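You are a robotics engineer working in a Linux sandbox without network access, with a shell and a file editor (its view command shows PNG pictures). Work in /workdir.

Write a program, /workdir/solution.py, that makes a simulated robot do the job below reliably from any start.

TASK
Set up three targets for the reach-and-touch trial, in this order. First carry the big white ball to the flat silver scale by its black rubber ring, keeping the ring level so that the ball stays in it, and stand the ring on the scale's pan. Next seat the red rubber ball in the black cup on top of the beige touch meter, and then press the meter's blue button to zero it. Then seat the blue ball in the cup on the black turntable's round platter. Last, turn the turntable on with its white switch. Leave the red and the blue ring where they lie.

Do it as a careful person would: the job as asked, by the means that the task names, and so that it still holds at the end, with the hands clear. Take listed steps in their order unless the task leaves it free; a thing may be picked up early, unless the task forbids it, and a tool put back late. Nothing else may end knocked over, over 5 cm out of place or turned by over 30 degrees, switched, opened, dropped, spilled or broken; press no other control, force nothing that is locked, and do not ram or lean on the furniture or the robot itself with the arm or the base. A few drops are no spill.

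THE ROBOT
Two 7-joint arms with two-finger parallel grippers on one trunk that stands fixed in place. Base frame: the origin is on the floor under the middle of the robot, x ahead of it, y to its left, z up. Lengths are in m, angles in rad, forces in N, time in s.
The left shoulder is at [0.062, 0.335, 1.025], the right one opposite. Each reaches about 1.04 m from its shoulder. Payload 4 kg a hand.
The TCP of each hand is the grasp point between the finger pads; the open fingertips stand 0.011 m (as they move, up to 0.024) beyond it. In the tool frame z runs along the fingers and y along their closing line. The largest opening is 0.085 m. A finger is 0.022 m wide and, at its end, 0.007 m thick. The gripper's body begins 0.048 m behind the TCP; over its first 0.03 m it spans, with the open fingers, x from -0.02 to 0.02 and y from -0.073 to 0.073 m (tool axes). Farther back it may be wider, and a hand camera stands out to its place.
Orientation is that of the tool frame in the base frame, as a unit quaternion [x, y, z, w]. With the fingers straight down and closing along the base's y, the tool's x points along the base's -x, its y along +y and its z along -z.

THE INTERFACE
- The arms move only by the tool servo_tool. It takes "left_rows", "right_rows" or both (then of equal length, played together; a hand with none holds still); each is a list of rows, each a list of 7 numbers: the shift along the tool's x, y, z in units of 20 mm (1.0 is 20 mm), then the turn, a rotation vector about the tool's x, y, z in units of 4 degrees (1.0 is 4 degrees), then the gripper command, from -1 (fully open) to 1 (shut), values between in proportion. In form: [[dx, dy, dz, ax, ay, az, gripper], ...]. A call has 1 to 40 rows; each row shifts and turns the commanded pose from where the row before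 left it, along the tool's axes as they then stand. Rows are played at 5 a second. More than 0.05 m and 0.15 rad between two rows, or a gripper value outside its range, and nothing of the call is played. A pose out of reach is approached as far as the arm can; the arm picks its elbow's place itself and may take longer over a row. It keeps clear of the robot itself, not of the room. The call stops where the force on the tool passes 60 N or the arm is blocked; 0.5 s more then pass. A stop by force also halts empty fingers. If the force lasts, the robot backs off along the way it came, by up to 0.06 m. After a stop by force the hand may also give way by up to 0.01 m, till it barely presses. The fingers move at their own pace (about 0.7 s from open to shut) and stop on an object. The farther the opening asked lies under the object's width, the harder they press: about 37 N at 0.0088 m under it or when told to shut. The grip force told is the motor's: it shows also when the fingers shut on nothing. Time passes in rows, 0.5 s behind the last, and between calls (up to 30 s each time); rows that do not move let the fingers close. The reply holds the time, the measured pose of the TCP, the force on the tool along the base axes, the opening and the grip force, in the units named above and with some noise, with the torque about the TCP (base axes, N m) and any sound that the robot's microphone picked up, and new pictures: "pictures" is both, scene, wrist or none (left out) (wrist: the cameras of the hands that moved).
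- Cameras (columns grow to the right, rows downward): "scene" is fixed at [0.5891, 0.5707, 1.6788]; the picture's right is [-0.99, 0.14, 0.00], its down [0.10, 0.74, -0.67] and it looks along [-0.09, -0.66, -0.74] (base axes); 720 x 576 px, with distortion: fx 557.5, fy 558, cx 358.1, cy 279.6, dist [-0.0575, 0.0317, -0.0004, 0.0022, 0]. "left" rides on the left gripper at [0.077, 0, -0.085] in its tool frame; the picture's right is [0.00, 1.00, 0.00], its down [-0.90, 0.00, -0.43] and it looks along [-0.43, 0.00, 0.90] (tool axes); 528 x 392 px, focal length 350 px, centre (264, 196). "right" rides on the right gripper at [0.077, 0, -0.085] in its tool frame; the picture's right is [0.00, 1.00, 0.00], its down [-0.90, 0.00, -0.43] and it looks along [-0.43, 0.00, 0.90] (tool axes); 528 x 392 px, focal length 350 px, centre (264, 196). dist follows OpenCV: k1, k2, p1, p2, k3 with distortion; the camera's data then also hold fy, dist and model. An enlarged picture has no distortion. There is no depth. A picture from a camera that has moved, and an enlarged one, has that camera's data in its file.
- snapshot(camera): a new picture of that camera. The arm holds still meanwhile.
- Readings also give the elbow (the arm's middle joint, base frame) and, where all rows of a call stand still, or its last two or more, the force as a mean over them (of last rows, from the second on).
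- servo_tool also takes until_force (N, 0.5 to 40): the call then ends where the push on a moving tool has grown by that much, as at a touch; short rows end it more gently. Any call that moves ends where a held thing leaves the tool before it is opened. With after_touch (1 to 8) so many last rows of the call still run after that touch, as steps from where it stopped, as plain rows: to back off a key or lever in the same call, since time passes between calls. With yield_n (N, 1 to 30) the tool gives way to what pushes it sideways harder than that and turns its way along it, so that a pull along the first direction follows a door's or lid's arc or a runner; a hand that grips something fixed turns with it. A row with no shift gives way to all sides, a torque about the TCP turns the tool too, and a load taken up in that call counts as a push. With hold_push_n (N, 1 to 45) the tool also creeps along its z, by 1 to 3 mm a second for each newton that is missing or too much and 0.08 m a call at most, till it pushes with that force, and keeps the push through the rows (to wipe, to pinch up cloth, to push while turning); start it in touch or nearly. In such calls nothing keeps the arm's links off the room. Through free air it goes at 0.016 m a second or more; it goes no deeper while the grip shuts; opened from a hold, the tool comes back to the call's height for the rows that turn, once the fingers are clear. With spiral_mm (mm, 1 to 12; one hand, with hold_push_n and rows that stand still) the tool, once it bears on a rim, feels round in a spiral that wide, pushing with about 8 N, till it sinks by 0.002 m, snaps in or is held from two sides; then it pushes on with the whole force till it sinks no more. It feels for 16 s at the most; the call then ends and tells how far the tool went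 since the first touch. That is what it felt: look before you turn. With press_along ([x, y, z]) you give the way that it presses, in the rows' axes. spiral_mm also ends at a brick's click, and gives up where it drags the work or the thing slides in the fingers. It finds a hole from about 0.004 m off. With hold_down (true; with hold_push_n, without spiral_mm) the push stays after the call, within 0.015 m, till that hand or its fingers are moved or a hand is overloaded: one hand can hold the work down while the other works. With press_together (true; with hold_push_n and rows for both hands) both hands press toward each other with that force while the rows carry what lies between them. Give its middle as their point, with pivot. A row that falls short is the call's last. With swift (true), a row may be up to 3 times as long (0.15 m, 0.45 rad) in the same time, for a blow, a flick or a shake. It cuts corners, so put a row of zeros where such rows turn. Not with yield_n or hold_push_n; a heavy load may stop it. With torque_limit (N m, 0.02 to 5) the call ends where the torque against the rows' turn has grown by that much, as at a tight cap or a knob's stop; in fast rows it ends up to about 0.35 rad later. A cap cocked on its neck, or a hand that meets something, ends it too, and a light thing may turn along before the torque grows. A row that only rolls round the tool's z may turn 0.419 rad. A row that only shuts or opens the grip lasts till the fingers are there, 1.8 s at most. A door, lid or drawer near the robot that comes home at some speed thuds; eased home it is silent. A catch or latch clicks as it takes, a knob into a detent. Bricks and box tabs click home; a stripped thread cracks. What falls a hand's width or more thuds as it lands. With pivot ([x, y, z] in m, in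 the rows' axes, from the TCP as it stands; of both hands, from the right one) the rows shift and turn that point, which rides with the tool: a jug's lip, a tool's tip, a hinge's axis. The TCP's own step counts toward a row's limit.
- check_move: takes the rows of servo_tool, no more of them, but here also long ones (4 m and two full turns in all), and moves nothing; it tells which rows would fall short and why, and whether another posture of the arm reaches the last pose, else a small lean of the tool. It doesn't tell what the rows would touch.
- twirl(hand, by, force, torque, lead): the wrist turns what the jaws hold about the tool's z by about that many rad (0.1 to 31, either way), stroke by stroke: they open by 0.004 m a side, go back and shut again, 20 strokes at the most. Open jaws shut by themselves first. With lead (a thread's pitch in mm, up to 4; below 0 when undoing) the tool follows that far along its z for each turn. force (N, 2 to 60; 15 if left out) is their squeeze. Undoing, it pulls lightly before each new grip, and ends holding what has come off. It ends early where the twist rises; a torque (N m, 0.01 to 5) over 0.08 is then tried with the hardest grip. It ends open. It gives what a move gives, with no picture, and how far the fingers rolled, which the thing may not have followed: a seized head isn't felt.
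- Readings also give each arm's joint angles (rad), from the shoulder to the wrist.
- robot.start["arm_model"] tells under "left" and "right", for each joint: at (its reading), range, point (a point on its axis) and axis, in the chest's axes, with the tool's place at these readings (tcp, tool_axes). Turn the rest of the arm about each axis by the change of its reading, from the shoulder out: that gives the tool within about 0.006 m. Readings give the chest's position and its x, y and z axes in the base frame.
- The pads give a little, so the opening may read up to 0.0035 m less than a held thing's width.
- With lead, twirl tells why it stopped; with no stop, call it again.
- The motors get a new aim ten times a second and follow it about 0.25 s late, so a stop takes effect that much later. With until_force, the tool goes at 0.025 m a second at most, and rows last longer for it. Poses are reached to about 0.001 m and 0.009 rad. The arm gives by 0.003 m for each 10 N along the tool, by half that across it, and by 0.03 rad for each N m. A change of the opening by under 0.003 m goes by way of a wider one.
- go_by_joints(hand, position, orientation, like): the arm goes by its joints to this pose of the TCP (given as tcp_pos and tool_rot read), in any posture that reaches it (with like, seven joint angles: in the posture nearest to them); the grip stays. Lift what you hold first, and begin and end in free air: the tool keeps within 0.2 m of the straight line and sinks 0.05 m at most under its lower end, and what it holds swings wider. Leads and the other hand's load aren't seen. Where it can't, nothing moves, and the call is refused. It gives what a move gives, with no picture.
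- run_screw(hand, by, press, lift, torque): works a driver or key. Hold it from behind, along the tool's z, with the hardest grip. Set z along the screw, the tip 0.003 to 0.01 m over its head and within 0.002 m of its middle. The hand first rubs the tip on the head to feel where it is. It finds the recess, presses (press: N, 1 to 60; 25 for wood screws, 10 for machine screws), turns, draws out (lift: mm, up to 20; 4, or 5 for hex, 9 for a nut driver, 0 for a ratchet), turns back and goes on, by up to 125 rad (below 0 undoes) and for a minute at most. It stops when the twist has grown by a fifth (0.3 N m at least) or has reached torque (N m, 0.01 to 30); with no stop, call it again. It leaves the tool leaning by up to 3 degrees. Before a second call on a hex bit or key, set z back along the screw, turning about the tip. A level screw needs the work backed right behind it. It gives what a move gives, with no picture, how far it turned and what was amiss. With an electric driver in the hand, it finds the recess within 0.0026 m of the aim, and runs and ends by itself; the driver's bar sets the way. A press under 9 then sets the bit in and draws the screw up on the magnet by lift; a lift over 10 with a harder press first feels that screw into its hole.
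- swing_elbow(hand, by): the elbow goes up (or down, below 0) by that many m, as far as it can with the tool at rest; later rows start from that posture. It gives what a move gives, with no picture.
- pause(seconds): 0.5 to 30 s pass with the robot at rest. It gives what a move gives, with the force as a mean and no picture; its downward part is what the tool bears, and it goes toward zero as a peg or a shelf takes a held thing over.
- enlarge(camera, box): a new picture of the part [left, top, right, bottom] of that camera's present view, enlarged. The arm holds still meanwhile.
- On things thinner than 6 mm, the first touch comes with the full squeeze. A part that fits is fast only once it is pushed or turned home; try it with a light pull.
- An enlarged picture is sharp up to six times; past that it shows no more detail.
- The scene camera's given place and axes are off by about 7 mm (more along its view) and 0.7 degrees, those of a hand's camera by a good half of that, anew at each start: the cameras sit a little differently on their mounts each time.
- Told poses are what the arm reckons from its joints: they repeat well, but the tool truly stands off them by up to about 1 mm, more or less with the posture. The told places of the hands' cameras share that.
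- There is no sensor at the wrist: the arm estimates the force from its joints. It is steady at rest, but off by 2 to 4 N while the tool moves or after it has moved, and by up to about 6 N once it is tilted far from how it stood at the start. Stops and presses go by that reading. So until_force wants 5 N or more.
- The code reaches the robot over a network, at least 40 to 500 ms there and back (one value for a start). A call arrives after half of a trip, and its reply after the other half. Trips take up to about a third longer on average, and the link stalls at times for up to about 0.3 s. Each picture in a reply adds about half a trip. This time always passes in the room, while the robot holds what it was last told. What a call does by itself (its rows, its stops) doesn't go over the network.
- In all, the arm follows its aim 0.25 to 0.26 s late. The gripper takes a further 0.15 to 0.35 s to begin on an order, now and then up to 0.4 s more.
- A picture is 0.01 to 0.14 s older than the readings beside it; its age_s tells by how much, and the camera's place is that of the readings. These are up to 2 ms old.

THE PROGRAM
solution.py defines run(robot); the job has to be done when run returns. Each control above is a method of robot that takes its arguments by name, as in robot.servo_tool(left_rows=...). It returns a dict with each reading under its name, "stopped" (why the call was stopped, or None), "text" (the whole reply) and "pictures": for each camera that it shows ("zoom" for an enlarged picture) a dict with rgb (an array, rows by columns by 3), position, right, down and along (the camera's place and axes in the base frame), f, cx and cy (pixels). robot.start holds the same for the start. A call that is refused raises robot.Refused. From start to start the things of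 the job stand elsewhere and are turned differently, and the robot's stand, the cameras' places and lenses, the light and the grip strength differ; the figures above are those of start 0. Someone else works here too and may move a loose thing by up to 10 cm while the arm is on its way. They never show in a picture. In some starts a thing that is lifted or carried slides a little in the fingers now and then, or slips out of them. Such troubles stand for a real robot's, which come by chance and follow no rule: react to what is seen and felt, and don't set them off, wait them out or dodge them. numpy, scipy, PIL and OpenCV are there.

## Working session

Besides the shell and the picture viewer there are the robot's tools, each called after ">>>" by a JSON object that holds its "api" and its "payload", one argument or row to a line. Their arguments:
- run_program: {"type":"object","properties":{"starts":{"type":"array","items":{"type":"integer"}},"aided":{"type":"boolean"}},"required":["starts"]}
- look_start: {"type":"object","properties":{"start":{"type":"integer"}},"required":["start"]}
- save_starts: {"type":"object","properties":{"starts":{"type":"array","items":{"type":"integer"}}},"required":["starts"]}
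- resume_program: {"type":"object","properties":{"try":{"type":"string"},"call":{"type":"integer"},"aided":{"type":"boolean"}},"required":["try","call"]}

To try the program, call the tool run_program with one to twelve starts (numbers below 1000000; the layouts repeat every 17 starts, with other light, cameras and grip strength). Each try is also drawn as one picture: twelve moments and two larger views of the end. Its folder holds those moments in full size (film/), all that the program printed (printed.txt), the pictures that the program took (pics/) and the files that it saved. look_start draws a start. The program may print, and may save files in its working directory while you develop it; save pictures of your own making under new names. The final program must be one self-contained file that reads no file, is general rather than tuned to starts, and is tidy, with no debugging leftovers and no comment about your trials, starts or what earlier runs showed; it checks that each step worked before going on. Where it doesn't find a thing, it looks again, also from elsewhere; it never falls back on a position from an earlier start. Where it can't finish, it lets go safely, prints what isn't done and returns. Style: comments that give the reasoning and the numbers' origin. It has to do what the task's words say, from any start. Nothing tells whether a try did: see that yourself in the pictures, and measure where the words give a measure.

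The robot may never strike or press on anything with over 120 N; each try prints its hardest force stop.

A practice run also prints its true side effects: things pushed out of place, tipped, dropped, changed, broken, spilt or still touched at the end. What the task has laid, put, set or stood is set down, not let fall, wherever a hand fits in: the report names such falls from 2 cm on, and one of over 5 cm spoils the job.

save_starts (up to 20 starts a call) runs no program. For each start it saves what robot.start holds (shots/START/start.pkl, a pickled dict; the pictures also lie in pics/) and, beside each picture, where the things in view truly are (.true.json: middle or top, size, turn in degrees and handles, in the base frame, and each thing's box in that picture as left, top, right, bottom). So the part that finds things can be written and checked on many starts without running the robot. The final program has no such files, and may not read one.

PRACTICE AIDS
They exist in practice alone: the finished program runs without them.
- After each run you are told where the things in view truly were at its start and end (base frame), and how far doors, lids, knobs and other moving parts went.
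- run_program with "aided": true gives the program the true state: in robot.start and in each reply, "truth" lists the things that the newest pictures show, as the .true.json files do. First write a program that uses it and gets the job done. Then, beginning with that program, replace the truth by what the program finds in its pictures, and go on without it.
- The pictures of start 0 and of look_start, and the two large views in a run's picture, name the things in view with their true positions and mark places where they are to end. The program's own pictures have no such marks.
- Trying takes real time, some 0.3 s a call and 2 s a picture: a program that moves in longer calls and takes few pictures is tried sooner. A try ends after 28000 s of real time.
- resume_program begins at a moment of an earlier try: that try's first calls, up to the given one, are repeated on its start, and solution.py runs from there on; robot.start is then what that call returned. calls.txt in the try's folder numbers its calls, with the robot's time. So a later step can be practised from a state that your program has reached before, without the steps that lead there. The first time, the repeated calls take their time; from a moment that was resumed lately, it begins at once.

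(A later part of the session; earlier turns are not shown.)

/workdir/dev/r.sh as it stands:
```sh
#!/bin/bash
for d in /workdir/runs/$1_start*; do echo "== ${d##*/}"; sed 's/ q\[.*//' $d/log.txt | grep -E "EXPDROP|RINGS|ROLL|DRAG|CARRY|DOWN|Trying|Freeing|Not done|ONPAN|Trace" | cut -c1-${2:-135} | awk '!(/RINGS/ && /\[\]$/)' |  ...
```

```bash
cd /workdir; sed -n 1,330p dev/p_job.py
```

```text
# ---------------------------------------------------------------------------- the job

TRIES = 8                           # of each step

# Where the cameras go, 0.48 m over the table, until all things are found. One picture
# covers about 0.5 by 0.7 m; together they cover all that the arms reach.
STATIONS = [("left", 0.68, 0.15), ("right", 0.65, -0.16), ("right", 0.41, -0.05),
            ("left", 0.41, 0.18), ("right", 0.46, -0.36), ("left", 0.46, 0.45),
            ("right", 0.74, -0.40), ("left", 0.74, 0.42), ("right", 0.56, 0.0),
            ("right", 0.88, -0.22), ("left", 0.88, 0.15)]
# After a round that has missed something they all move, and glare and fingers with them.
STATION_SHIFTS = [(0, 0), (-0.06, 0.04), (-0.02, -0.06), (-0.02, 0.06), (-0.07, -0.04)]

# The ball overhangs the ring, so the fingers come from the side, as flat as the box under
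# the gripper allows. Their lower corners stop 12 mm short of the ring's middle. That puts the
# slanting tips on the ring's widest part; much farther on, they would squeeze the ball.
RING_PITCH, RING_SHORT = 26, 0.0123
RING_YAWS = range(-45, 116, 5)      # what the right wrist can do with fingers so flat
# Openings asked: the first tries the 79 mm ring with some 10 N and can't squeeze the ball
# out if it misses; the second holds it with the full force.
RING_TRY, RING_SQUEEZE = 0.070, 0.062
RING_HELD = (0.0725, 0.0785)        # openings read on the ring; more is the ball
SKIM = 0.0008                       # the fingers' lower corners over the table
ON_PAN = 0.025                      # this near the pan's middle, the whole ring is on the pan

# From the TCP to the middle of a small ball that the pads, swung forward, are centred on.
BALL_DEPTH = 0.0105

# One stroke turns the white ball by 80 degrees at most. The fingertips that ride on it then
# stay near enough to its top not to slip.
STROKE = 0.07


def ring_pose(foot, yaw, short=RING_SHORT):
    """The pose that grips a ring standing at foot. The fingers are 22 mm wide."""
    axes = tool_axes(yaw, RING_PITCH)
    corner = foot + SKIM * UP - short * heading(yaw)
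    return Pose(corner + 0.011 * axes[:, 0] - fingertip(0.078) * axes[:, 2], axes)


def poke_pose(point, yaw, pitch):
    """The pose that has the lowest edge of the shut fingers at this point."""
    axes = tool_axes(yaw, pitch)
    return Pose(point + 0.011 * axes[:, 0] - fingertip(0) * axes[:, 2], axes)


def way_along(track):
    return np.cumsum([0, *np.linalg.norm(np.diff(track, axis=0), axis=1)])


class Job:
    def __init__(self, robot):
        self.robot = robot
        self.left, self.right = Hand(robot, "left"), Hand(robot, "right")
        self.known = {}                     # each thing as it was last seen
        self.views = []                     # from the stations, each with its hand
        self.ring_home = None               # the black ring's foot where it first stood
        self.ring = None                    # where the hand last left that ring
        self.ring_set_down = False          # whether that was on the pan, and on purpose
        self.watch_yaws = cycle((-55, -80))
        self.station_shifts = deque(STATION_SHIFTS)

    def other(self, hand):
        return self.left if hand is self.right else self.right

    # ------------------------------------------------------------------------ finding

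    def floor_under(self, point):
        """The device that a ball at this place lies on, if any, and the height of its foot."""
        meter, turntable, scale = (self.known[name] for name in ("meter", "turntable", "scale"))

        def over(origin, yaw, middle, half):
            away = point - offset(origin, yaw, middle)
            return np.all(np.abs([away @ heading(yaw), away @ heading(yaw + 90)]) < half)

        floors = [(apart(point, meter.cup) < CUP_RADIUS, "meter", METER_SEAT),
                  (over(meter.cup, meter.yaw, METER_FROM_CUP, METER_HALF), "meter", METER_TOP),
                  (apart(point, turntable.cup) < CUP_RADIUS, "turntable", PLATTER_SEAT),
                  (apart(point, turntable.platter) < PLATTER_RADIUS, "turntable", PLATTER_TOP),
                  (over(turntable.platter, turntable.yaw, DECK_FROM_PLATTER, DECK_HALF),
                   "turntable", DECK_TOP),
                  (over(scale.middle, scale.yaw, [0, 0], SCALE_HALF), "scale", PAN_TOP)]
        return next(((name, z) for under, name, z in floors if under), (None, TABLE))

    def blocks(self, *but):
        """What stands on the table, for keeping clear of it; a device counts with its controls."""
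        blocks = []
        for name, thing in self.known.items():
            if name in ("meter", "turntable"):
                blocks.append(Block(thing.cup, 0, [0.036, 0.036], 0))
            if name in but:
                continue
            if name == "meter":
                top = offset(at_height(thing.cup, BUTTON_TOP), thing.yaw, METER_FROM_CUP)
                cord = offset(at_height(thing.cup, TABLE + 0.01), thing.yaw, CORD_FROM_CUP)
                blocks += [Block(top, thing.yaw, METER_HALF, 0),
                           Block(cord, thing.yaw, CORD_HALF, 0)]
            elif name == "turntable":
                top = offset(at_height(thing.platter, PLATTER_RIM), thing.yaw, DECK_FROM_PLATTER)
                blocks.append(Block(top, thing.yaw, DECK_HALF, 0))
            elif name == "scale":
                blocks.append(Block(thing.middle, thing.yaw, SCALE_HALF, 0))
            else:
                blocks += [Block(thing, 0, [0, 0], RADIUS[name]),
                           Block(at_height(thing, TABLE + RING_HEIGHT), 0, [0.035, 0.035], 0)]
        return blocks

    def find(self, name, view):
        """The named thing as this picture shows it, or None."""
        if name == "meter":
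            return find_meter(view)
        if name == "turntable":
            return find_turntable(view)
        if name == "scale":
            return find_scale(view, self.known.get("meter"))
        floor = self.floor_under(self.known[name])[1] if name in self.known else TABLE
        if name == "white":
            return find_white_ball(view, floor)
        return find_small_ball(view, name, floor)

    def survey(self, near=None):
        """Looks from one station after another, nearest first, until every thing has a place."""
        def missing():
            return [name for name in ("meter", "turntable", "scale", *RADIUS)
                    if name not in self.known]

        for side, x, y in sorted(STATIONS, key=lambda s: 0 if near is None else apart(s[1:], near)):
            if not missing():
                break
            hand = getattr(self, side)
            station = at_height(np.add((x, y), self.station_shifts[0]), TABLE)
            if apart(self.other(hand).pose.position, station) < 0.29:
                self.other(hand).park()
            view = hand.look_at(station, 0.48, -hand.yaw_to(station))
            self.views.append((view, hand))
            for name in missing():
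                found = self.find(name, view)
                if found is not None:
                    self.known[name] = found
        if missing():
            self.station_shifts.rotate(-1)
            raise Trouble("not found anywhere: " + ", ".join(missing()))

    def look_closely(self, hand, name):
        """A view of a ball from straight above it.

        If the ball isn't there, the hand looks again turned, and then all over the table.
        """
        misses = 0
        for _ in range(7):
            last = self.known[name]
            view = hand.look_at(last, 0.28, 25 * (misses % 2))
            ball = self.find(name, view)
            if ball is None:
                misses += 1
                if misses % 2 == 0:
                    self.survey(near=self.known.pop(name))
                    self.other(hand).park()
                continue
            self.known[name] = ball
            if apart(ball, last) < 0.03 and self.floor_under(ball) == self.floor_under(last):
                return view
        raise Trouble(f"the {name} ball can't be made out from close by")

    def look_again(self, hand, name, sightings=None):
        """Makes sure that a ball is still in its place, and makes that place surer.

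        With a list of earlier sightings, all of them together mend the camera's mount too.
        """
        view = hand.look()
        ball, last = self.find(name, view), self.known[name]
        if ball is None or apart(ball, last) > 0.02:
            raise Trouble(f"the {name} ball isn't where it was")
        floor = self.floor_under(last)[1]
        if sightings is None:
            # Known heights are surer than the ball's size: it lies low, or on a ring's rim.
            heights = floor + RADIUS[name] + np.array([0, RING_HEIGHT])
            self.known[name] = view.slid(ball, heights[np.abs(heights - ball[2]).argmin()])
        else:
            sightings.append((view, ball))
            self.known[name] = hand.calibrate(
                sightings, floor + (WHITE_ON_RING if name == "white" else RADIUS[name]))
        return self.known[name]

    def sight(self, hand, name):
        """Two sightings of a ball in its ring, with the hand turned between them."""
        sightings = [(self.look_closely(hand, name), self.known[name])]
        ball = self.known[name]
        turned = [camera_pose(ball, 0.22, hand.yaw_to(ball) + turn * hand.arm.mirror, slope)
                  for slope in (90, 75) for turn in (-50, 50, -30, 30)]
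        hand.move(next((pose for pose in turned if hand.arm.ease(pose) > 0.25), hand.pose))
        self.look_again(hand, name, sightings)
        return sightings

    def find_things(self):
        """The cameras sit up to 1 cm off their told places, which each one has to learn."""
        self.survey()
        self.sight(self.right, "red")
        self.sight(self.left, "blue")
        # A slanting view shows a cup's side wall too, so the steepest one places it best.
        for name in ("meter", "turntable"):
            rough = self.known[name]
            view, hand = min(self.views, key=lambda seen: apart(seen[0].origin, rough.cup))
            view.remount(hand.mount)
            self.known[name] = self.find(name, view) or rough

    # ------------------------------------------------------------------------ handling

    def pick_ball(self, hand, name):
        """Grips a small ball from above, looking at it twice more on the way."""
        ball, width = self.known[name], 2 * RADIUS[name]
        # A pitch of 72 puts the camera over the ball, where a ring doesn't shift its outline.
        options = [(abs(turn) / 3600 + (72 - pitch) / 100,
                    backed(Pose(ball, tool_axes(hand.yaw_to(ball) + turn, pitch)), BALL_DEPTH))
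                   for turn in range(-90, 91, 15) for pitch in (72, 62, 52, 42)]
        pose = hand.roomiest(options, self.blocks(name, self.floor_under(ball)[0]))[1]
        hand.travel(hand.overhead(backed(pose, 0.07)))
        self.look_again(hand, name)
        hand.move(backed(pose, 0.07), 0.025)
        ball = self.look_again(hand, name)
        hand.move(backed(Pose(ball, pose.axes), BALL_DEPTH), within=0.001, until_force=15)
        # Asking for 8 mm under its width gives nearly the full squeeze, and the pads give.
        held = hand.take(name, ball, width - 0.008, (width - 0.004, width + 0.003))
        trace('PICK', name, ball, hand.load.middle, hand.reading("width"), hand.reading("grasp_force"))
        if not held:
            hand.grip(OPEN)
            raise Trouble(f"the fingers get no hold on the {name} ball")

    def pose_to_put(self, hand, goal):
        """The pose that has the load at the goal, as steep as the arm easily reaches."""
        for pitch in range(72, 39, -4):
            axes = tool_axes(hand.yaw_to(goal), pitch)
            pose = Pose(goal - axes @ hand.load.middle, axes)
            if hand.arm.ease(shifted(pose, 0.04 * UP)) > 0.25:
                break
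        return pose

    def carry(self, hand, goal, **options):
        """Lifts the load until it clears all things by 15 mm, and takes it to the goal."""
        start, blocks = hand.pose, self.blocks(hand.load.name)
        for z in np.arange(min(SAFE, max(start.position[2], goal.position[2])), SAFE + 0.01, 0.005):
            ends = [Pose(at_height(pose.position, z), pose.axes) for pose in (start, goal)]
            way = [between(*ends, share) for share in np.linspace(0, 1, 25)]
            if all(clearance(np.vstack([hand_spheres(pose), hand.load_at(pose)]), blocks) > 0.015
                   for pose in way):
                break
        trace('CARRY z', z)
        if z > start.position[2] + 0.002:
            hand.move(ends[0], 0.01)
        hand.move(ends[1], 0.02, **options)

    def set_down(self, hand, pose, unsure):
        """Lowers the load until it bears, within `unsure` of the pose, and lets go."""
        hand.move(shifted(pose, (unsure + 0.008) * UP), 0.01, within=0.0015)
        # The force reading wanders, so a touch counts only where there is something to touch.
        for _ in range(4):
            touched = hand.feel(UP * (pose.position[2] - unsure - 0.004 - hand.pose.position[2]))
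            if not touched or hand.pose.position[2] < pose.position[2] + unsure:
                break
        trace('DOWN', touched, hand.pose.position - pose.position)
        if not touched:
            raise Trouble(f"nothing bears the {hand.side} hand's load")
        hand.release()

    def free(self, hand):
        """Puts back whatever the hand still holds, and lifts it clear."""
        if hand.holds():
            if apart(hand.pose.position, hand.load.home.position) > 0.005:
                self.carry(hand, shifted(hand.load.home, 0.02 * UP))
            self.set_down(hand, hand.load.home, 0.008)
        elif hand.load is not None:
            # A lost ball is looked for first where it fell.
            self.known[hand.load.name] = at_height(hand.pose.position, self.known[hand.load.name][2])
            hand.release()
        elif hand.pose.position[2] < TABLE + 0.14:
            hand.withdraw()
        hand.rise()

    def let_go(self):
        """Frees both hands. That takes a second go if a load slips out on its way back."""
        for hand in (self.left, self.right):
            for _ in range(3):
                try:
                    self.free(hand)
                    break
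                except (Trouble, self.robot.Refused) as trouble:
                    print(f"Freeing the {hand.side} hand: {trouble}")

    # ------------------------------------------------------------------------ white ball

    def face_scale(self):
        """Posts the left camera by the scale, at another place each time."""
        self.left.travel(camera_pose(self.known["scale"].pan, 0.45, next(self.watch_yaws), 63))

    def watch_scale(self):
        """The pan as the left camera sees it now, with the white ball and its hand left out."""
        hand, view = self.right, self.left.look()
        ball = hand.load_at(hand.pose) if hand.load else [*self.known["white"], RADIUS["white"]]
        view.hide([*hand_spheres(hand.pose), ball])
        scale = find_scale(view, self.known["meter"], self.known.pop("scale"))
        if scale is None:
            raise Trouble("the scale isn't where it was")
        self.known["scale"] = scale
        return scale.pan

    def place_on_pan(self):
        """The ring's place on the pan, and the hand's yaw there.

        The hand stays on the right, out of the left camera's sight line. The pan is 6 cm
        wider than the ring, which may stand a little aside if that gives the hand room.
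        """
        places = [(abs(yaw - 55) / 3600 + 25 * abs(aside),
                   self.known["scale"].pan + aside * heading(yaw + 90), yaw)
                  for yaw in range(40, 116, 5) for aside in (-0.016, -0.008, 0, 0.008, 0.016)]
        options = [(drawback, ring_pose(foot, yaw), foot, yaw) for drawback, foot, yaw in places]
        return self.right.roomiest(options, self.blocks("white", "scale"))[2:]

    def grip_ring(self, sightings):
        """Grips the ring under the white ball, and gives how far short of its middle."""
        hand = self.right
        device, floor = self.floor_under(self.known["white"])

        def look_again():
            return at_height(self.look_again(hand, "white", sightings), floor)

        # A ball that falls out rolls the way the fingers point. To the left, things stop it
        # within reach; ahead, it would roll away.
        foot = at_height(self.known["white"], floor)
        yaw = hand.roomiest([(abs(yaw - 90) / 360, ring_pose(foot, yaw), yaw) for yaw in RING_YAWS],
                            self.blocks("white", device))[2]
```

```bash
cd /workdir; sed -n 331,640p dev/p_job.py; cat dev/x24.py; cat dev/trailer.py
```

```text
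        hand.travel(shifted(ring_pose(foot, yaw, 0.066), 0.14 * UP))
        hand.move(shifted(ring_pose(look_again(), yaw, 0.066), 0.07 * UP), 0.025)
        # The grip's height must be right to a millimetre, so feel for the table beside the
        # ring. Open fingers are shorter than gripping ones and touch it 2 mm lower.
        beside = ring_pose(look_again(), yaw, 0.051)
        hand.move(shifted(beside, 0.004 * UP), until_force=15)
        touched = hand.feel(-0.011 * UP)
        level = touched * np.clip(hand.pose.position[2] - beside.position[2] + 0.002, -0.002, 0.002)
        trace('LEVEL', level)
        hand.move(shifted(beside, (level + 0.002) * UP))
        foot = look_again() + level * UP
        if self.ring_home is None:
            self.ring_home = foot

        short = RING_SHORT
        for _ in range(4):
            hand.move(ring_pose(foot, yaw, short), 0.008, within=0.0007)
            held = hand.take("white", self.known["white"], RING_TRY, RING_HELD)
            trace('RING', short, hand.pose.position - ring_pose(foot, yaw, short).position, hand.reading("width"), hand.reading("grasp_force"))
            if held:
                hand.grip(RING_SQUEEZE)
                return short
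            short += 0.004 if hand.reading("width") > RING_HELD[1] else -0.003
            hand.grip(OPEN)
        raise Trouble("the fingers get no hold on the ring")

    def carry_ring(self, sightings):
        """The right camera sees little but the ball, so the left one watches the scale."""
        hand = self.right
        pan = self.watch_scale()
        place = self.place_on_pan()
        short = self.grip_ring(sightings)
        for _ in range(4):
            put = ring_pose(*place, short)
            # Should the ring slip out, the ball lands in the hand's way. So the hand goes
            # slowly, and stops at a push well over the 6 N that the reading may be off.
            self.carry(hand, shifted(put, 0.02 * UP), until_force=15)
            if apart(self.watch_scale(), pan) < 0.01:
                hand.move(shifted(put, 0.02 * UP), 0.012)
                if apart(self.watch_scale(), pan) < 0.01:
                    break
            pan, place = self.known["scale"].pan, self.place_on_pan()
        else:
            raise Trouble("the scale doesn't stay in its place")
        self.set_down(hand, put, 0.005)
        self.ring, self.ring_set_down = place[0], True
        self.known["white"] = self.ring + WHITE_ON_RING * UP

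    def find_ring(self):
        """Places the ring that the white ball has left; False if the ball hides it wholly."""
        hand, ball, floor = self.right, self.known["white"], self.floor_under(self.ring)[1]
        # The camera peers past the ball, first from the side where the ring was left.
        for turn in (0, 120, -120):
            spot = at_height(self.ring, floor) + 0.04 * heading(bearing(self.ring - ball) + turn)
            view = hand.look_at(spot, 0.32)
            rings = [ring for ring in find_rings(view, floor, self.ring, ball)
                     if all(apart(ring, self.known[name]) > 0.04 for name in ("red", "blue"))]
            trace('RINGS', ball, rings)
            if rings:
                floor = self.floor_under(rings[0])[1]
                self.ring = at_height(view.slid(rings[0], floor + RING_HEIGHT / 2), floor)
                return True
        if on_rim(ball, floor):
            raise Trouble("the ring under the white ball can't be made out")
        return False

    def drag_ring(self):
        """Draws the empty ring 6 cm toward where it first stood, by its hollow."""
        hand = self.right
        options = [(abs(turn) / 3600,
                    poke_pose(self.ring + 0.002 * UP, hand.yaw_to(self.ring) + turn, 72))
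                   for turn in range(-90, 91, 15)]
        pose = hand.roomiest(options, self.blocks("scale"))[1]
        hand.travel(hand.overhead(pose))
        hand.grip(0)
        hand.move(pose, until_force=10)
        way = 0.06 * heading(bearing(self.ring_home - self.ring))
        trace('DRAG', self.ring, way)
        hand.move(shifted(pose, way), 0.005, until_force=10)
        hand.move(shifted(pose, way + 0.03 * UP))
        self.ring = self.ring + way

    def rolling_height(self, places):
        """The height of the white ball's middle, which tips over the edges of ring and scale."""
        radius, scale = RADIUS["white"], self.known["scale"]
        along = np.abs((places - scale.middle) @ np.c_[heading(scale.yaw), heading(scale.yaw + 90)])
        to_scale = np.linalg.norm(np.maximum(along - SCALE_HALF, 0), axis=1)
        to_ring = apart(places.T, self.ring) - RING_RADIUS
        edges = [(TABLE, 0 * to_ring), (PAN_TOP, to_scale), (self.ring[2] + RING_HEIGHT, to_ring)]
        return np.max([top + np.sqrt(np.maximum(radius ** 2 - away ** 2, 0))
                       for top, away in edges], axis=0)

    def next_stroke(self):
        """The track of the white ball in its next stroke, as straight to its ring as may be."""
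        ball, blocks = self.known["white"], self.blocks("white", "scale")
        length = np.clip(apart(ball, self.ring) - 0.015, 0.01, STROKE)
        for turn in sorted(range(-60, 61, 10), key=abs):
            ahead = heading(bearing(self.ring - ball) + turn)
            track = ball + np.arange(0, length, 0.001)[:, None] * ahead
            heights = [self.rolling_height(track + way * ahead) for way in (0, -0.005, 0.005)]
            track[:, 2] = heights[0]
            # It runs far off from any slope, except in the ring, where it runs to the middle.
            rests = (np.ptp(heights, axis=0) < 1e-4) | (apart(track.T, self.ring) < 0.022)
            # It may already lie against something, and then must get no nearer to that.
            gaps = [clearance(np.array([[*middle, RADIUS["white"]]]), blocks) for middle in track]
            free = np.minimum.accumulate(gaps) > min(gaps[0], 0.005) - 0.0005
            ends = np.flatnonzero(rests & free & (way_along(track) < STROKE))
            if ends.max(initial=0) > 5:
                return track[ends[-1] % 3:ends[-1] + 1:3]
        raise Trouble("the white ball has no free way to its ring")

    def roll_ball(self, track):
        """Rolls the white ball with the fingertips on its top, where nothing is in their way."""
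        hand, radius = self.right, RADIUS["white"]
        turns = (way_along(track) - way_along(track)[-1] / 2)[:, None] / radius
        ahead = heading(bearing(track[-1] - track[0]))
        touches = track + radius * (np.sin(turns) * ahead + np.cos(turns) * UP)
        # At a pitch of 45 only the fingers' edge touches the ball; flatter, they reach farther.
        for pitch in (45, 35, 25):
            poses = [poke_pose(touch, hand.yaw_to(track[0]), pitch) for touch in touches]
            if all(hand.arm.ease(shifted(poses[end], 0.03 * UP)) > 0.05 for end in (0, -1)):
                break
        trace('ROLL', track[0], track[-1], self.ring, pitch)
        hand.travel(hand.overhead(poses[0]))
        hand.grip(0)
        hand.move(shifted(poses[0], 0.01 * UP), within=0.0015, until_force=15)
        hand.feel(-0.018 * UP)
        # Twice the error of the force reading keeps them in touch.
        hand.rub(poses, 8)
        hand.move(shifted(hand.pose, 0.02 * UP), 0.005)
        self.known["white"] = track[-1]

    def put_ball_back(self):
        """After a slip the white ball may lie beside its ring or on its rim: gets it back in.

        It is wider than the fingers open, so it is rolled, with a fresh look for each stroke.
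        """
        hand = self.right
        self.left.park()
        # A dozen strokes take it across the table.
        for _ in range(12):
            self.look_closely(hand, "white")
            ball = self.look_again(hand, "white")
            if not self.find_ring():
                return
            devices = [self.floor_under(thing)[0] for thing in (self.ring, ball)]
            if "meter" in devices or "turntable" in devices:
                raise Trouble("the white ball or its ring has fallen on a device")
            blocks = self.blocks("white", devices[0])
            if any(hand.room(ring_pose(self.ring, yaw), blocks) > 0.3 for yaw in RING_YAWS):
                self.roll_ball(self.next_stroke())
            else:
                self.drag_ring()
        raise Trouble("the white ball isn't back in its ring")

    def weigh_white_ball(self):
        self.survey()
        if self.ring is not None:
            self.put_ball_back()
        if not self.ring_set_down or apart(self.known["white"], self.known["scale"].pan) > ON_PAN:
            sightings = self.sight(self.right, "white")
            self.face_scale()
            try:
                self.carry_ring(sightings)
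            finally:
                if self.right.load is not None:
                    self.ring, self.ring_set_down = self.right.pose.position, False
        else:
            self.face_scale()
        self.right.rise()

        expected, pan = self.known["white"], self.watch_scale()
        # Against the polished pan the ball's edge may be the brighter or the darker side.
        view = self.left.look()
        ball, support = fit_outline(view, view.light, expected, RADIUS["white"], True, 0,
                                    (0.25, 0.12, 0.06))
        trace('ONPAN', support, ball - expected, ball - pan)
        if support < 0.45 or abs(ball[2] - expected[2]) > 0.03:
            raise Trouble("the white ball isn't seen where it was put")
        self.known["white"] = view.slid(ball, expected[2])
        if apart(self.known["white"], pan) > ON_PAN:
            raise Trouble("the white ball isn't on the pan")

    # ------------------------------------------------------------------------ small balls

    def seat_ball(self, hand, name, device, rim, seat):
        radius = RADIUS[name]
        self.survey()
        self.other(hand).park()
        self.look_closely(hand, name)
        cup = self.known[device].cup
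        if apart(self.known[name], cup) < 0.015:
            return
        self.pick_ball(hand, name)
        # 6 cm short of the cup, the camera sees it over the ball.
        put = self.pose_to_put(hand, at_height(cup, seat + radius))
        self.carry(hand, shifted(put, 0.035 * UP - 0.06 * heading(hand.yaw_to(cup))))
        view, load = hand.look(), hand.load_at(hand.pose)
        ball, support = fit_outline(view, view.tint(name), load[:3], radius, True, 1,
                                    (0.35, 0.15, 0.06))
        view.hide([[*ball, load[3]]])
        cups = find_cups(view, rim, cup, 0.03)
        if support < 0.45 or not cups:
            raise Trouble(f"the {name} ball and its cup aren't both seen")
        # The ball may have slid in the fingers: the picture tells how far sideways, and the
        # touch will tell how far down.
        goal = at_height(cups[0], seat + radius)
        put = shifted(hand.pose, goal - view.slid(ball, load[2]))
        trace('CUP', cup, cups[0], ball - load[:3], support)
        hand.move(shifted(put, 0.035 * UP), 0.02)
        self.set_down(hand, put, 0.012)

        self.known[name] = goal
        hand.move(backed(hand.pose, 0.06))
        if apart(self.look_again(hand, name), goal) > 0.012:
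            raise Trouble(f"the {name} ball isn't seen in the cup")
        trace('SEATED', self.known[name] - goal)

    def seat_red_ball(self):
        self.seat_ball(self.right, "red", "meter", METER_RIM, METER_SEAT)

    def seat_blue_ball(self):
        self.seat_ball(self.left, "blue", "turntable", PLATTER_RIM, PLATTER_SEAT)

    # ------------------------------------------------------------------------ controls

    def zero_meter(self):
        hand, rough = self.right, self.known["meter"].button
        for turn in (0, 25, -25):
            buttons = [button for button in find_buttons(hand.look_at(rough, 0.24, turn))
                       if apart(button, rough) < 0.025]
            if buttons:
                break
        else:
            raise Trouble("the zero button isn't seen from close by")
        trace('BUTTON', rough, buttons)
        # The shut fingers lean a little, for reach, and their edge comes down 2 mm before the
        # button's middle.
        yaw = hand.yaw_to(rough)
        touch = poke_pose(buttons[0] - 0.002 * heading(yaw), yaw, 78)
        hand.grip(0)
        hand.move(shifted(touch, 0.008 * UP), 0.02, within=0.0015)
        # The button sinks 4 mm under a few N and clicks near the bottom.
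        hand.feel(-0.018 * UP, force=10)
        clicked = "click" in hand.reply["text"]
        trace('PRESS', clicked, hand.pose.position - touch.position)
        hand.move(shifted(touch, 0.03 * UP))
        if not clicked:
            raise Trouble("the zero button didn't click")

    def platter_turns(self):
        """Whether the blue ball goes round the platter's middle, as it does in its cup."""
        hand, platter = self.left, self.known["turntable"].platter
        views = [hand.look_at(platter, 0.32)]
        self.robot.pause(seconds=0.7)
        views.append(hand.look())
        balls = [find_small_ball(view, "blue", PLATTER_SEAT) for view in views]
        trace('TURNS', balls, platter)
        if any(ball is None or abs(apart(ball, platter) - CUP_ORBIT) > 0.02 for ball in balls):
            raise Trouble("the blue ball isn't seen on the platter")
        return apart(*balls) > 0.006

    def switch_on(self):
        hand, turntable = self.left, self.known["turntable"]
        for turn in (0, 25, -25):
            pivot = find_switch(hand.look_at(turntable.switch, 0.24, turn),
                                turntable.switch, turntable.yaw)
            if pivot is not None:
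                break
        else:
            raise Trouble("the white switch isn't seen from close by")
        trace('SWITCH', turntable.switch, pivot)
        # The lever leans 14 mm forward and stands 18 mm high. The shut fingers come down
        # 28 mm before its pivot, to 10 mm over the lid, and push it back.
        backward, axes = heading(turntable.yaw), tool_axes(turntable.yaw, 82)
        corner = pivot - 0.028 * backward + 0.01 * UP
        ready = Pose(corner - fingertip(0) * axes[:, 2] - 0.011 * axes[:, 0], axes)
        hand.grip(0)
        hand.move(shifted(ready, 0.03 * UP))
        hand.move(ready, within=0.0015, until_force=15)
        hand.feel(0.033 * backward, force=10)
        trace('PUSH', "click" in hand.reply["text"], hand.pose.position - ready.position)
        hand.move(shifted(ready, 0.01 * backward + 0.03 * UP), 0.015)
        if not self.platter_turns():
            raise Trouble("the platter doesn't turn")
        hand.park()


def run(robot):
    job = Job(robot)
    steps = [("find the things", job.find_things),
             ("stand the white ball's ring on the scale", job.weigh_white_ball),
             ("seat the red ball on the meter", job.seat_red_ball),
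             ("zero the meter", job.zero_meter),
             ("seat the blue ball on the turntable", job.seat_blue_ball),
             ("switch the turntable on", job.switch_on)]
    for number, (name, step) in enumerate(steps):
        # Each try of a step begins with empty hands and a fresh look.
        for _ in range(TRIES):
            try:
                step()
                print(f"Done: {name}")
                break
            except (Trouble, robot.Refused) as trouble:
                print(f"Trying to {name}: {trouble}")
                job.let_go()
        else:
            print("Not done: " + "; ".join(name for name, _ in steps[number:]))
            return

# practice only: lets the ring go once on its way, to exercise the recovery; ends after the first step
_carry, _move = Job.carry, Hand.move
DROPPED = set()
def carry(self, hand, goal, **options):
    name = hand.load.name
    if name in DROPPED or name != 'white': return _carry(self, hand, goal, **options)
    DROPPED.add(name)
    rng = np.random.default_rng(int(self.robot.start['pictures']['scene']['rgb'].sum()))
    share = max(0.0, rng.uniform(LO, HI))
    def move(pose, step=0.03, **o):
        if apart(pose.position, hand.pose.position) < 0.02: return _move(hand, pose, step, **o)
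        _move(hand, between(hand.pose, pose, share), step, **o)
        hand.opening = hand.reading('width') + 0.002
        print('EXPDROP', name, round(share, 2), hand.pose.position, round(bearing(hand.pose.axes[:, 2])))
        hand.play(hand.rows(between(hand.pose, pose, 0.05), 0.003), **o)
        hand.reply = self.robot.pause(seconds=1)
        raise Trouble('practice drop')
    hand.move = move
    try: _carry(self, hand, goal, **options)
    finally: del hand.move
Job.carry = carry
for _n in ('seat_red_ball', 'zero_meter', 'seat_blue_ball', 'switch_on'): setattr(Job, _n, lambda self: None)
LO, HI = 0.3, 1.0


# ---- development only
trace = print
def run(robot, _run=run):
    import sys, json, builtins, traceback
    np.set_printoptions(precision=4, suppress=True, linewidth=200)
    log = open('log.txt', 'w', buffering=1); out = sys.stdout
    class Tee:
        def write(s, t):
            log.write(t)
            if t.startswith(('Trying', 'Not done', 'Freeing')): out.write(t[:200] + '\n')
        def flush(s): pass
    sys.stdout = Tee()
    T = {}; N = [0]
    def note(r):
        for t in r.get('truth') or []:
            n = t['name']; c = np.array(t.get('centre', t.get('top')))
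            if n not in ('white ball', 'red ball', 'blue ball', 'bench scale', 'touch probe'): continue
            if n in T and np.linalg.norm(T[n] - c) > 0.003: print('      truth', n, T[n], '->', c)
            T[n] = c
    note(robot.start)
    class Spy:
        def __getattr__(s, name):
            f = getattr(robot, name)
            if name in ('start', 'Refused'): return f
            def call(**k):
                N[0] += 1; r = f(**k)
                h = k.get('hand') or k.get('camera') or ('left' if 'left_rows' in k else 'right')
                if 'time' in r and name != 'check_move':
                    print(f"  {N[0]} {name[:5]} {h[0]} t{r['time']} p{r[h+'_tcp_pos']} w{r[h+'_width']} g{r[h+'_grasp_force']} F{r[h+'_contact_force']} q{np.round(r[h+'_joint angles'],2).tolist()}")
                    for l in r['text'].split('\n'):
                        if not l.startswith(('time', 'left_', 'right_', 'chest', 'right joints', 'left joints')): print('     >', l[:160])
                else: print(f"  {N[0]} {name} {h}")
                note(r); return r
            return call
    try: _run(Spy())
    except Exception: traceback.print_exc(file=out); traceback.print_exc(file=log)
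    sys.stdout = out
```

```bash
cd /workdir; dev/r.sh 062 150 22
```

```text
== 062_start166
CARRY z 0.9347070107468124
EXPDROP white 0.37 [ 0.6015 -0.1958  0.9344] 87
Trying to stand the white ball's ring on the scale: practice drop
RINGS [ 0.5939 -0.151   0.914 ] [array([ 0.6119, -0.1851,  0.857 ])]
ROLL [ 0.5949 -0.1527  0.9139] [ 0.6046 -0.1713  0.9079] [ 0.6119 -0.1851  0.85  ] 45
CARRY z 0.9347070107468124
DOWN True [0.0004 0.0001 0.0005]
ONPAN 0.9444444444444444 [ 0.0002 -0.0008  0.0001] [0.0002 0.0005 0.0521]
== 062_start167
CARRY z 0.9347070107468124
EXPDROP white 0.8 [ 0.4788 -0.119   0.935 ] 82
Trying to stand the white ball's ring on the scale: practice drop
RINGS [0.5009 0.2081 0.9   ] [array([ 0.4807, -0.1035,  0.875 ])]
ROLL [0.5009 0.2081 0.9   ] [0.4964 0.1392 0.9   ] [ 0.4807 -0.1035  0.868 ] 45
RINGS [0.4956 0.1391 0.9   ] [array([ 0.4809, -0.1034,  0.875 ])]
ROLL [0.4956 0.1381 0.9   ] [0.4916 0.0722 0.9   ] [ 0.4809 -0.1034  0.868 ] 45
Trying to stand the white ball's ring on the scale: the white ball can't be made out from close by
Trying to stand the white ball's ring on the scale: the white ball can't be made out from close by
Trying to stand the white ball's ring on the scale: the white ball can't be made out from close by
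Trying to stand the white ball's ring on the scale: the white ball can't be made out from close by
Trying to stand the white ball's ring on the scale: the white ball can't be made out from close by
Trying to stand the white ball's ring on the scale: the white ball can't be made out from close by
Trying to stand the white ball's ring on the scale: the white ball can't be made out from close by
Not done: stand the white ball's ring on the scale; seat the red ball on the meter; zero the meter; seat the blue ball on the turntable; switch the tu
== 062_start168
CARRY z 0.9347070107468124
EXPDROP white 1.0 [ 0.4332 -0.1368  0.9348] 75
Trying to stand the white ball's ring on the scale: practice drop
RINGS [0.4995 0.1573 0.9   ] [array([ 0.437 , -0.1216,  0.875 ])]
ROLL [0.4995 0.1573 0.9   ] [0.4844 0.0899 0.9   ] [ 0.437  -0.1216  0.868 ] 45
RINGS [0.4828 0.0899 0.9   ] [array([ 0.4369, -0.1216,  0.875 ])]
ROLL [0.4828 0.0899 0.9   ] [0.4681 0.0225 0.9   ] [ 0.4369 -0.1216  0.868 ] 45
RINGS [0.4683 0.023  0.9   ] [array([ 0.4372, -0.1216,  0.875 ])]
ROLL [0.4681 0.022  0.9   ] [ 0.4548 -0.0396  0.918 ] [ 0.4372 -0.1216  0.868 ] 45
Trying to stand the white ball's ring on the scale: the white ball can't be made out from close by
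Trying to stand the white ball's ring on the scale: the white ball can't be made out from close by
Trying to stand the white ball's ring on the scale: the white ball can't be made out from close by
Trying to stand the white ball's ring on the scale: the white ball can't be made out from close by
Trying to stand the white ball's ring on the scale: the white ball can't be made out from close by
Trying to stand the white ball's ring on the scale: the white ball can't be made out from close by
Trying to stand the white ball's ring on the scale: the white ball can't be made out from close by
Not done: stand the white ball's ring on the scale; seat the red ball on the meter; zero the meter; seat the blue ball on the turntable; switch the tu
== 062_start170
CARRY z 0.9347070107468124
EXPDROP white 0.91 [ 0.5537 -0.1432  0.9342] 70
Trying to stand the white ball's ring on the scale: practice drop
RINGS [0.5998 0.1558 0.9   ] [array([ 0.5569, -0.1205,  0.875 ])]
ROLL [0.5998 0.1558 0.9   ] [0.5892 0.0876 0.9   ] [ 0.5569 -0.1205  0.868 ] 45
RINGS [0.5893 0.0882 0.9   ] [array([ 0.5567, -0.1202,  0.875 ])]
ROLL [0.5893 0.0882 0.9   ] [0.5791 0.023  0.9   ] [ 0.5567 -0.1202  0.868 ] 45
RINGS [0.5789 0.023  0.9   ] [array([ 0.5564, -0.1205,  0.875 ])]
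ROLL [0.5787 0.022  0.9   ] [ 0.569  -0.0402  0.918 ] [ 0.5564 -0.1205  0.868 ] 45
RINGS [ 0.5688 -0.0392  0.918 ] [array([ 0.5569, -0.1199,  0.875 ])]
ROLL [ 0.5685 -0.0412  0.918 ] [ 0.5594 -0.1035  0.9265] [ 0.5569 -0.1199  0.868 ] 45
Trying to stand the white ball's ring on the scale: the white ball can't be made out from close by
Trying to stand the white ball's ring on the scale: the white ball can't be made out from close by
Trying to stand the white ball's ring on the scale: the white ball can't be made out from close by
Trying to stand the white ball's ring on the scale: the white ball can't be made out from close by
Trying to stand the white ball's ring on the scale: the white ball can't be made out from close by
Trying to stand the white ball's ring on the scale: the white ball can't be made out from close by
Trying to stand the white ball's ring on the scale: the white ball can't be made out from close by
Not done: stand the white ball's ring on the scale; seat the red ball on the meter; zero the meter; seat the blue ball on the turntable; switch the tu
== 062_start172
CARRY z 0.9497070107468124
EXPDROP white 0.72 [ 0.5011 -0.1762  0.9512] 88
Trying to stand the white ball's ring on the scale: practice drop
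RINGS [0.501  0.1077 0.9   ] [array([ 0.4928, -0.1535,  0.857 ])]
ROLL [0.501  0.1077 0.9   ] [0.4994 0.0537 0.9   ] [ 0.4933 -0.1569  0.868 ] 45
RINGS [0.4992 0.0542 0.9   ] [array([ 0.5184, -0.1654,  0.875 ]), array([ 0.4696, -0.1376,  0.875 ])]
Trying to stand the white ball's ring on the scale: the right hand was stopped: stopped in row 8 (right hand): the force on the tool changed by as muc
RINGS [0.4993 0.0542 0.9   ] [array([ 0.5076, -0.1659,  0.857 ])]
Trying to stand the white ball's ring on the scale: the right hand was stopped: stopped in row 8 (right hand): the force on the tool changed by as muc
RINGS [0.4994 0.0545 0.9   ] [array([ 0.4953, -0.1625,  0.857 ])]
Trying to stand the white ball's ring on the scale: the right hand was stopped: stopped in row 8 (right hand): the force on the tool changed by as muc
RINGS [0.4992 0.0542 0.9   ] [array([ 0.507 , -0.1645,  0.857 ])]
Trying to stand the white ball's ring on the scale: the right hand was stopped: stopped in row 8 (right hand): the force on the tool changed by as muc
RINGS [0.4993 0.0542 0.9   ] [array([ 0.506 , -0.1641,  0.857 ])]
Trying to stand the white ball's ring on the scale: the right hand was stopped: stopped in row 8 (right hand): the force on the tool changed by as muc
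RINGS [0.4992 0.0541 0.9   ] [array([ 0.5063, -0.1641,  0.857 ])]
Trying to stand the white ball's ring on the scale: the right hand was stopped: stopped in row 8 (right hand): the force on the tool changed by as muc
RINGS [0.4992 0.0544 0.9   ] [array([ 0.5176, -0.164 ,  0.857 ]), array([ 0.4689, -0.1455,  0.857 ])]
Trying to stand the white ball's ring on the scale: the right hand was stopped: stopped in row 8 (right hand): the force on the tool changed by as muc
Not done: stand the white ball's ring on the scale; seat the red ball on the meter; zero the meter; seat the blue ball on the turntable; switch the tu
== 062_start173
CARRY z 0.9497070107468124
EXPDROP white 0.97 [ 0.4442 -0.0166  0.9481] 90
Trying to stand the white ball's ring on the scale: practice drop
RINGS [0.388  0.1617 0.9   ] [array([ 0.4457, -0.0039,  0.875 ])]
ROLL [0.388  0.1617 0.9   ] [0.3959 0.139  0.9   ] [ 0.4457 -0.0039  0.868 ] 45
RINGS [0.3958 0.1391 0.9   ] [array([ 0.4458, -0.0043,  0.875 ])]
ROLL [0.3961 0.1381 0.9   ] [0.4169 0.0786 0.918 ] [ 0.4458 -0.0043  0.868 ] 45
RINGS [0.4164 0.0796 0.918 ] [array([ 0.4454, -0.0037,  0.875 ])]
ROLL [0.4164 0.0796 0.918 ] [0.4194 0.0711 0.918 ] [ 0.4454 -0.0037  0.868 ] 45
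RINGS [0.4193 0.0707 0.918 ] [array([ 0.4454, -0.0032,  0.875 ])]
ROLL [0.4193 0.0707 0.918 ] [0.4403 0.0113 0.9258] [ 0.4454 -0.0032  0.868 ] 45
Trying to stand the white ball's ring on the scale: the white ball can't be made out from close by
Trying to stand the white ball's ring on the scale: the white ball can't be made out from close by
Trying to stand the white ball's ring on the scale: the white ball can't be made out from close by
Trying to stand the white ball's ring on the scale: the white ball can't be made out from close by
Trying to stand the white ball's ring on the scale: the white ball can't be made out from close by
Trying to stand the white ball's ring on the scale: the white ball can't be made out from close by
Trying to stand the white ball's ring on the scale: the white ball can't be made out from close by
Not done: stand the white ball's ring on the scale; seat the red ball on the meter; zero the meter; seat the blue ball on the turntable; switch the tu
```

```bash
cd /workdir; for s in 167 168 170 173; do echo == $s; sed 's/ q\[.*//' runs/062_start$s/log.txt | cut -c1-150 | awk '/ROLL/{n=NR} {a[NR]=$0} END{for(i=n;i<n+24;i++)print a[i]}'; ls runs/062_start$s/pics | head -60 | tr '\n' ' '; done | cut -c1-900
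```

```text
== 167
ROLL [0.4956 0.1381 0.9   ] [0.4916 0.0722 0.9   ] [ 0.4809 -0.1034  0.868 ] 45
  85 servo r t216.7 p[0.4478, -0.1578, 1.0906] w0.0853 g0.1 F[-1.3, -1.0, -0.3]
  86 go_by r t220.1 p[0.4912, 0.162, 1.0901] w0.0853 g0.0 F[-1.8, -2.5, 0.4]
  87 servo r t222.4 p[0.4911, 0.1618, 1.0905] w0.0 g32.1 F[-2.1, -1.2, 0.8]
  88 servo r t228.0 p[0.4904, 0.1617, 0.9738] w0.0 g32.3 F[-1.6, -1.6, -0.1]
  89 servo r t231.4 p[0.4906, 0.1617, 0.9679] w0.0 g32.2 F[-2.0, -1.5, 0.1]
     > stopped in row 12 (right hand): the force on the tool changed by as much as was asked; the commanded pose now lies on the row's line, as far al
  90 servo r t236.8 p[0.4833, 0.0333, 0.9637] w0.0 g32.2 F[-0.8, -2.0, 7.7]
      truth white ball [0.495 0.14  0.9  ] -> [0.491 0.074 0.9  ]
  91 servo r t238.7 p[0.4832, 0.0333, 0.9806] w0.0 g32.9 F[-1.0, -2.7, 0.5]
  92 servo r t239.9 p[0.4835, 0.0337, 0.9835] w0.0 g32.5 F[-2.6, -3.1, 1.8]
  93 servo r t242.2 p[0.483, 0.0339, 1.0899] w0.0 g31.7 F[-1.8, -2.3, 0.7]
  94 servo r t244.4 p[0.4829, 0.034, 1.0903] w0.0847 g0.0 F[-2.2, -2.8, -0.3]
  95 go_by r t247.2 p[0.4682, 0.0496, 1.0901] w0.0847 g0.0 F[-1.6, -2.1, -1.7]
  96 servo r t248.4 p[0.4666, 0.0494, 1.0704] w0.0847 g0.1 F[-0.7, -2.5, 2.2]
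  97 snapshot right
  98 servo r t250.9 p[0.4672, 0.0485, 1.0898] w0.0847 g0.0 F[-0.8, -1.7, -1.7]
  99 go_by r t253.8 p[0.4792, 0.0415, 1.09] w0.0847 g0.1 F[-2.0, -0.3, 0.1]
  100 servo r t255.1 p[0.4799, 0.0416, 1.0698] w0.0847 g0.0 F[0.3, -1.0, -0.8]
  101 snapshot right
  102 servo r t257.6 p[0.4793, 0.0411, 1.0905] w0.0847 g0.0 F[-3.8, -3.3, 0.3]
  103 go_by r t262.0 p[0.5271, 0.0003, 1.2204] w0.0847 g0.0 F[1.1, -3.3, -1.0]
  104 snapshot right
  105 go_by r t266.0 p[0.4674, 0.0496, 1.0905] w0.0847 g0.1 F[0.0, -1.2, 0.6]
000_left.json 000_left.png 000_right.json 000_right.png 000_scene.json 000_scene.png 003_left.json 003_left.png 006_right.json 006_right.png 009_right.json 009_right.png 013_right.json 013_right.png 016_right.json 016_right.png 020_left.json 020_left.png 023_left.json 023_left.png 028_right.json 028_right.png 030_right.json 030_right.png 035_left.json 035_left.png 041_right.json 041_right.png 043_right.json 043_right.png 048_right.json 048_right.png 069_right.json 069_right.png 074_right.json 074_right.png 078_right.json 078_right.png 082_right.json 082_right.png 083_right.json 083_right.png 088_right.json 088_right.png 103_right.json 103_right.png 104_right.json 104_right.png 109_right.json 109_right.png 124_right.json 124_right.png 129_right.json 129_right.png 132_right.json 132_right.png 136_right.json 136_right.png 140_right.json 140_right.png == 168
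ROLL [0.4681 0.022  0.9   ] [ 0.4548 -0.0396  0.918 ] [ 0.4372 -0.1216  0.868 ] 45
  99 servo r t241.6 p[0.3982, -0.1745, 1.0901] w0.0853 g0.1 F[0.9, -0.6, 0.3]
  100 go_by r t244.7 p[0.4675, 0.0477, 1.0901] w0.0848 g0.1 F[0.8, -1.6, 0.8]
  101 servo r t246.8 p[0.4674, 0.0461, 1.0901] w0.0 g16.6 F[1.5, -1.5, 0.9]
  102 servo r t252.2 p[0.4674, 0.0466, 0.9734] w0.0 g16.5 F[0.6, -0.2, 0.9]
  103 servo r t255.8 p[0.4687, 0.0478, 0.9657] w0.0 g15.8 F[1.2, -0.3, 1.2]
     > stopped in row 14 (right hand): the force on the tool changed by as much as was asked; the commanded pose now lies on the row's line, as far al
  104 servo r t260.8 p[0.4423, -0.0773, 0.9809] w0.0 g15.6 F[-0.2, -0.1, 5.1]
      truth white ball [0.469 0.024 0.9  ] -> [ 0.456 -0.037  0.918]
  105 servo r t262.6 p[0.4425, -0.0762, 0.9994] w0.0 g16.4 F[0.9, 0.3, -0.8]
  106 servo r t264.9 p[0.4423, -0.0762, 1.0904] w0.0 g16.1 F[2.1, -0.1, 0.0]
  107 servo r t266.6 p[0.4417, -0.0761, 1.0897] w0.0853 g0.0 F[1.0, -0.4, -0.1]
  108 go_by r t275.8 p[0.4282, -0.0592, 1.0896] w0.0853 g0.2 F[0.4, -0.4, -0.6]
  109 servo r t276.7 p[0.4288, -0.0599, 1.0886] w0.0853 g0.0 F[-0.3, -0.5, 0.2]
  110 snapshot right
  111 go_by r t279.8 p[0.4391, -0.0695, 1.0901] w0.0853 g0.0 F[0.5, 0.3, -0.5]
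  112 servo r t280.8 p[0.4393, -0.0677, 1.0878] w0.0853 g0.0 F[0.7, -0.7, 0.2]
  113 snapshot right
  114 go_by r t286.7 p[0.3772, -0.0499, 1.2201] w0.0853 g0.0 F[0.9, 0.4, -0.6]
  115 snapshot right
  116 go_by r t291.1 p[0.428, -0.0585, 1.0905] w0.0853 g0.1 F[1.0, -0.6, 0.7]
  117 servo r t292.2 p[0.4281, -0.0584, 1.0869] w0.0853 g0.0 F[0.9, -1.0, -0.1]
  118 snapshot right
  119 go_by r t295.4 p[0.4386, -0.0681, 1.0905] w0.0853 g0.0 F[-1.2, -0.6, 0.3]
000_left.json 000_left.png 000_right.json 000_right.png 000_scene.json 000_scene.png 003_left.json 003_left.png 006_right.json 006_right.png 009_right.json 009_right.png 013_right.json 013_right.png 015_right.json 015_right.png 019_left.json 019_left.png 021_left.json 021_left.png 027_right.json 027_right.png 029_right.json 029_right.png 034_left.json 034_left.png 040_right.json 040_right.png 042_right.json 042_right.png 047_right.json 047_right.png 066_right.json 066_right.png 071_right.json 071_right.png 075_right.json 075_right.png 079_right.json 079_right.png 080_right.json 080_right.png 084_right.json 084_right.png 099_right.json 099_right.png 101_right.json 101_right.png 105_right.json 105_right.png 120_right.json 120_right.png 121_right.json 121_right.png 126_right.json 126_right.png 140_right.json 140_right.png 144_right.json 144_right.png == 170
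ROLL [ 0.5685 -0.0412  0.918 ] [ 0.5594 -0.1035  0.9265] [ 0.5569 -0.1199  0.868 ] 45
  131 servo r t268.5 p[0.5178, -0.1711, 1.0893] w0.0851 g0.2 F[-0.7, 3.0, 0.4]
  132 go_by r t270.8 p[0.5649, -0.0145, 1.0895] w0.0851 g0.1 F[-0.4, 3.2, 0.3]
  133 servo r t272.8 p[0.565, -0.0148, 1.0898] w0.0 g24.1 F[-0.5, 3.4, 0.1]
  134 servo r t277.5 p[0.5648, -0.0145, 0.992] w0.0 g23.4 F[0.7, 1.7, 1.3]
  135 servo r t280.5 p[0.5652, -0.014, 0.9853] w0.0 g23.9 F[-0.1, 1.8, 1.1]
     > stopped in row 11 (right hand): the force on the tool changed by as much as was asked; the commanded pose now lies on the row's line, as far al
  136 servo r t285.5 p[0.547, -0.1403, 0.9909] w0.0 g24.0 F[-0.9, 0.9, 6.8]
      truth white ball [ 0.569 -0.039  0.918] -> [ 0.56  -0.1    0.929]
  137 servo r t287.1 p[0.5475, -0.1394, 1.0088] w0.0 g24.5 F[0.9, 0.4, 1.4]
      truth white ball [ 0.56  -0.1    0.929] -> [ 0.557 -0.12   0.92 ]
  138 servo r t288.5 p[0.5472, -0.1392, 1.09] w0.0 g23.8 F[0.0, 1.9, 0.0]
  139 servo r t290.6 p[0.5472, -0.1389, 1.0899] w0.0851 g0.0 F[-0.5, 2.2, 0.6]
  140 go_by r t293.4 p[0.5288, -0.1172, 1.0968] w0.0851 g0.1 F[0.5, 1.2, 1.7]
  141 snapshot right
  142 go_by r t296.6 p[0.5386, -0.1288, 1.0967] w0.0851 g0.0 F[-1.4, 1.8, -0.4]
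  143 snapshot right
  144 go_by r t301.7 p[0.5267, -0.0005, 1.2204] w0.0851 g0.1 F[2.1, 1.4, -0.5]
  145 snapshot right
  146 go_by r t304.7 p[0.6164, -0.1601, 1.2203] w0.0851 g0.0 F[-0.8, 1.4, 1.4]
  147 snapshot right
  148 go_by r t308.1 p[0.523, -0.1341, 1.09] w0.0851 g0.1 F[-0.6, 1.9, 1.0]
  149 servo r t309.0 p[0.5233, -0.1335, 1.0839] w0.0851 g0.1 F[-0.4, 0.3, 1.0]
  150 snapshot right
000_left.json 000_left.png 000_right.json 000_right.png 000_scene.json 000_scene.png 003_left.json 003_left.png 006_right.json 006_right.png 010_right.json 010_right.png 012_right.json 012_right.png 016_left.json 016_left.png 018_left.json 018_left.png 024_right.json 024_right.png 026_right.json 026_right.png 031_left.json 031_left.png 037_right.json 037_right.png 039_right.json 039_right.png 044_right.json 044_right.png 066_right.json 066_right.png 070_right.json 070_right.png 074_right.json 074_right.png 077_right.json 077_right.png 080_right.json 080_right.png 081_right.json 081_right.png 086_right.json 086_right.png 102_right.json 102_right.png 103_right.json 103_right.png 107_right.json 107_right.png 122_right.json 122_right.png 126_right.json 126_right.png 130_right.json 130_right.png 133_right.json 133_right.png 134_right.json 134_right.png == 173
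ROLL [0.4193 0.0707 0.918 ] [0.4403 0.0113 0.9258] [ 0.4454 -0.0032  0.868 ] 45
  124 servo r t278.3 p[0.4314, -0.0605, 1.0903] w0.085 g0.1 F[0.0, -0.4, -2.3]
  125 go_by r t280.7 p[0.4025, 0.0935, 1.09] w0.085 g0.1 F[0.5, -0.7, -0.7]
  126 servo r t282.5 p[0.4027, 0.0931, 1.09] w0.0 g27.5 F[0.3, -0.4, -0.5]
  127 servo r t287.2 p[0.4018, 0.0927, 0.9914] w0.0 g27.1 F[0.6, -0.7, 0.2]
  128 servo r t290.6 p[0.4022, 0.0932, 0.9848] w0.0 g26.8 F[-0.6, 0.6, 0.8]
     > stopped in row 13 (right hand): the force on the tool changed by as much as was asked; the commanded pose now lies on the row's line, as far al
  129 servo r t295.6 p[0.4462, -0.0277, 0.9916] w0.0 g25.9 F[0.4, -2.7, 5.7]
      truth white ball [0.421 0.071 0.918] -> [0.443 0.011 0.927]
  130 servo r t297.4 p[0.4451, -0.0246, 1.0091] w0.0 g27.0 F[-0.8, -1.6, -0.5]
      truth white ball [0.443 0.011 0.927] -> [ 0.447 -0.003  0.92 ]
  131 servo r t298.4 p[0.446, -0.0287, 1.0116] w0.0 g26.8 F[-0.7, -0.1, -1.3]
  132 servo r t300.1 p[0.4463, -0.0284, 1.0897] w0.0 g26.9 F[-1.5, -0.1, -1.9]
  133 servo r t302.1 p[0.4464, -0.0283, 1.0894] w0.085 g0.0 F[-1.6, -0.2, -1.8]
  134 go_by r t310.1 p[0.4158, -0.0111, 1.0965] w0.085 g0.1 F[-1.2, -1.0, -0.8]
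  135 snapshot right
  136 go_by r t313.4 p[0.427, -0.0193, 1.096] w0.085 g0.1 F[-0.9, 0.5, -1.4]
  137 snapshot right
  138 go_by r t319.2 p[0.3765, -0.0503, 1.2203] w0.085 g0.1 F[0.5, -0.8, -1.5]
  139 snapshot right
  140 go_by r t323.5 p[0.4214, -0.0258, 1.0899] w0.085 g0.2 F[-0.9, 0.5, -0.1]
  141 servo r t324.4 p[0.4219, -0.0269, 1.084] w0.085 g0.1 F[-0.4, -0.2, -0.2]
  142 snapshot right
  143 go_by r t327.6 p[0.4332, -0.0346, 1.0897] w0.085 g0.1 F[-1.1, 0.3, -2.0]
000_left.json 000_left.png 000_right.json 000_right.png 000_scene.json 000_scene.png 003_left.json 003_left.png 006_right.json 006_right.png 009_right.json 009_right.png 013_right.json 013_right.png 015_right.json 015_right.png 019_left.json 019_left.png 021_left.json 021_left.png 027_right.json 027_right.png 029_right.json 029_right.png 034_left.json 034_left.png 040_right.json 040_right.png 042_right.json 042_right.png 047_right.json 047_right.png 067_right.json 067_right.png 072_right.json 072_right.png 073_right.json 073_right.png 078_right.json 078_right.png 093_right.json 093_right.png 094_right.json 094_right.png 099_right.json 099_right.png 115_right.json 115_right.png 116_right.json 116_right.png 119_right.json 119_right.png 134_right.json 134_right.png 137_right.json 137_right.png 140_left.json 140_left.png 144_right.json 144_right.png 
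```

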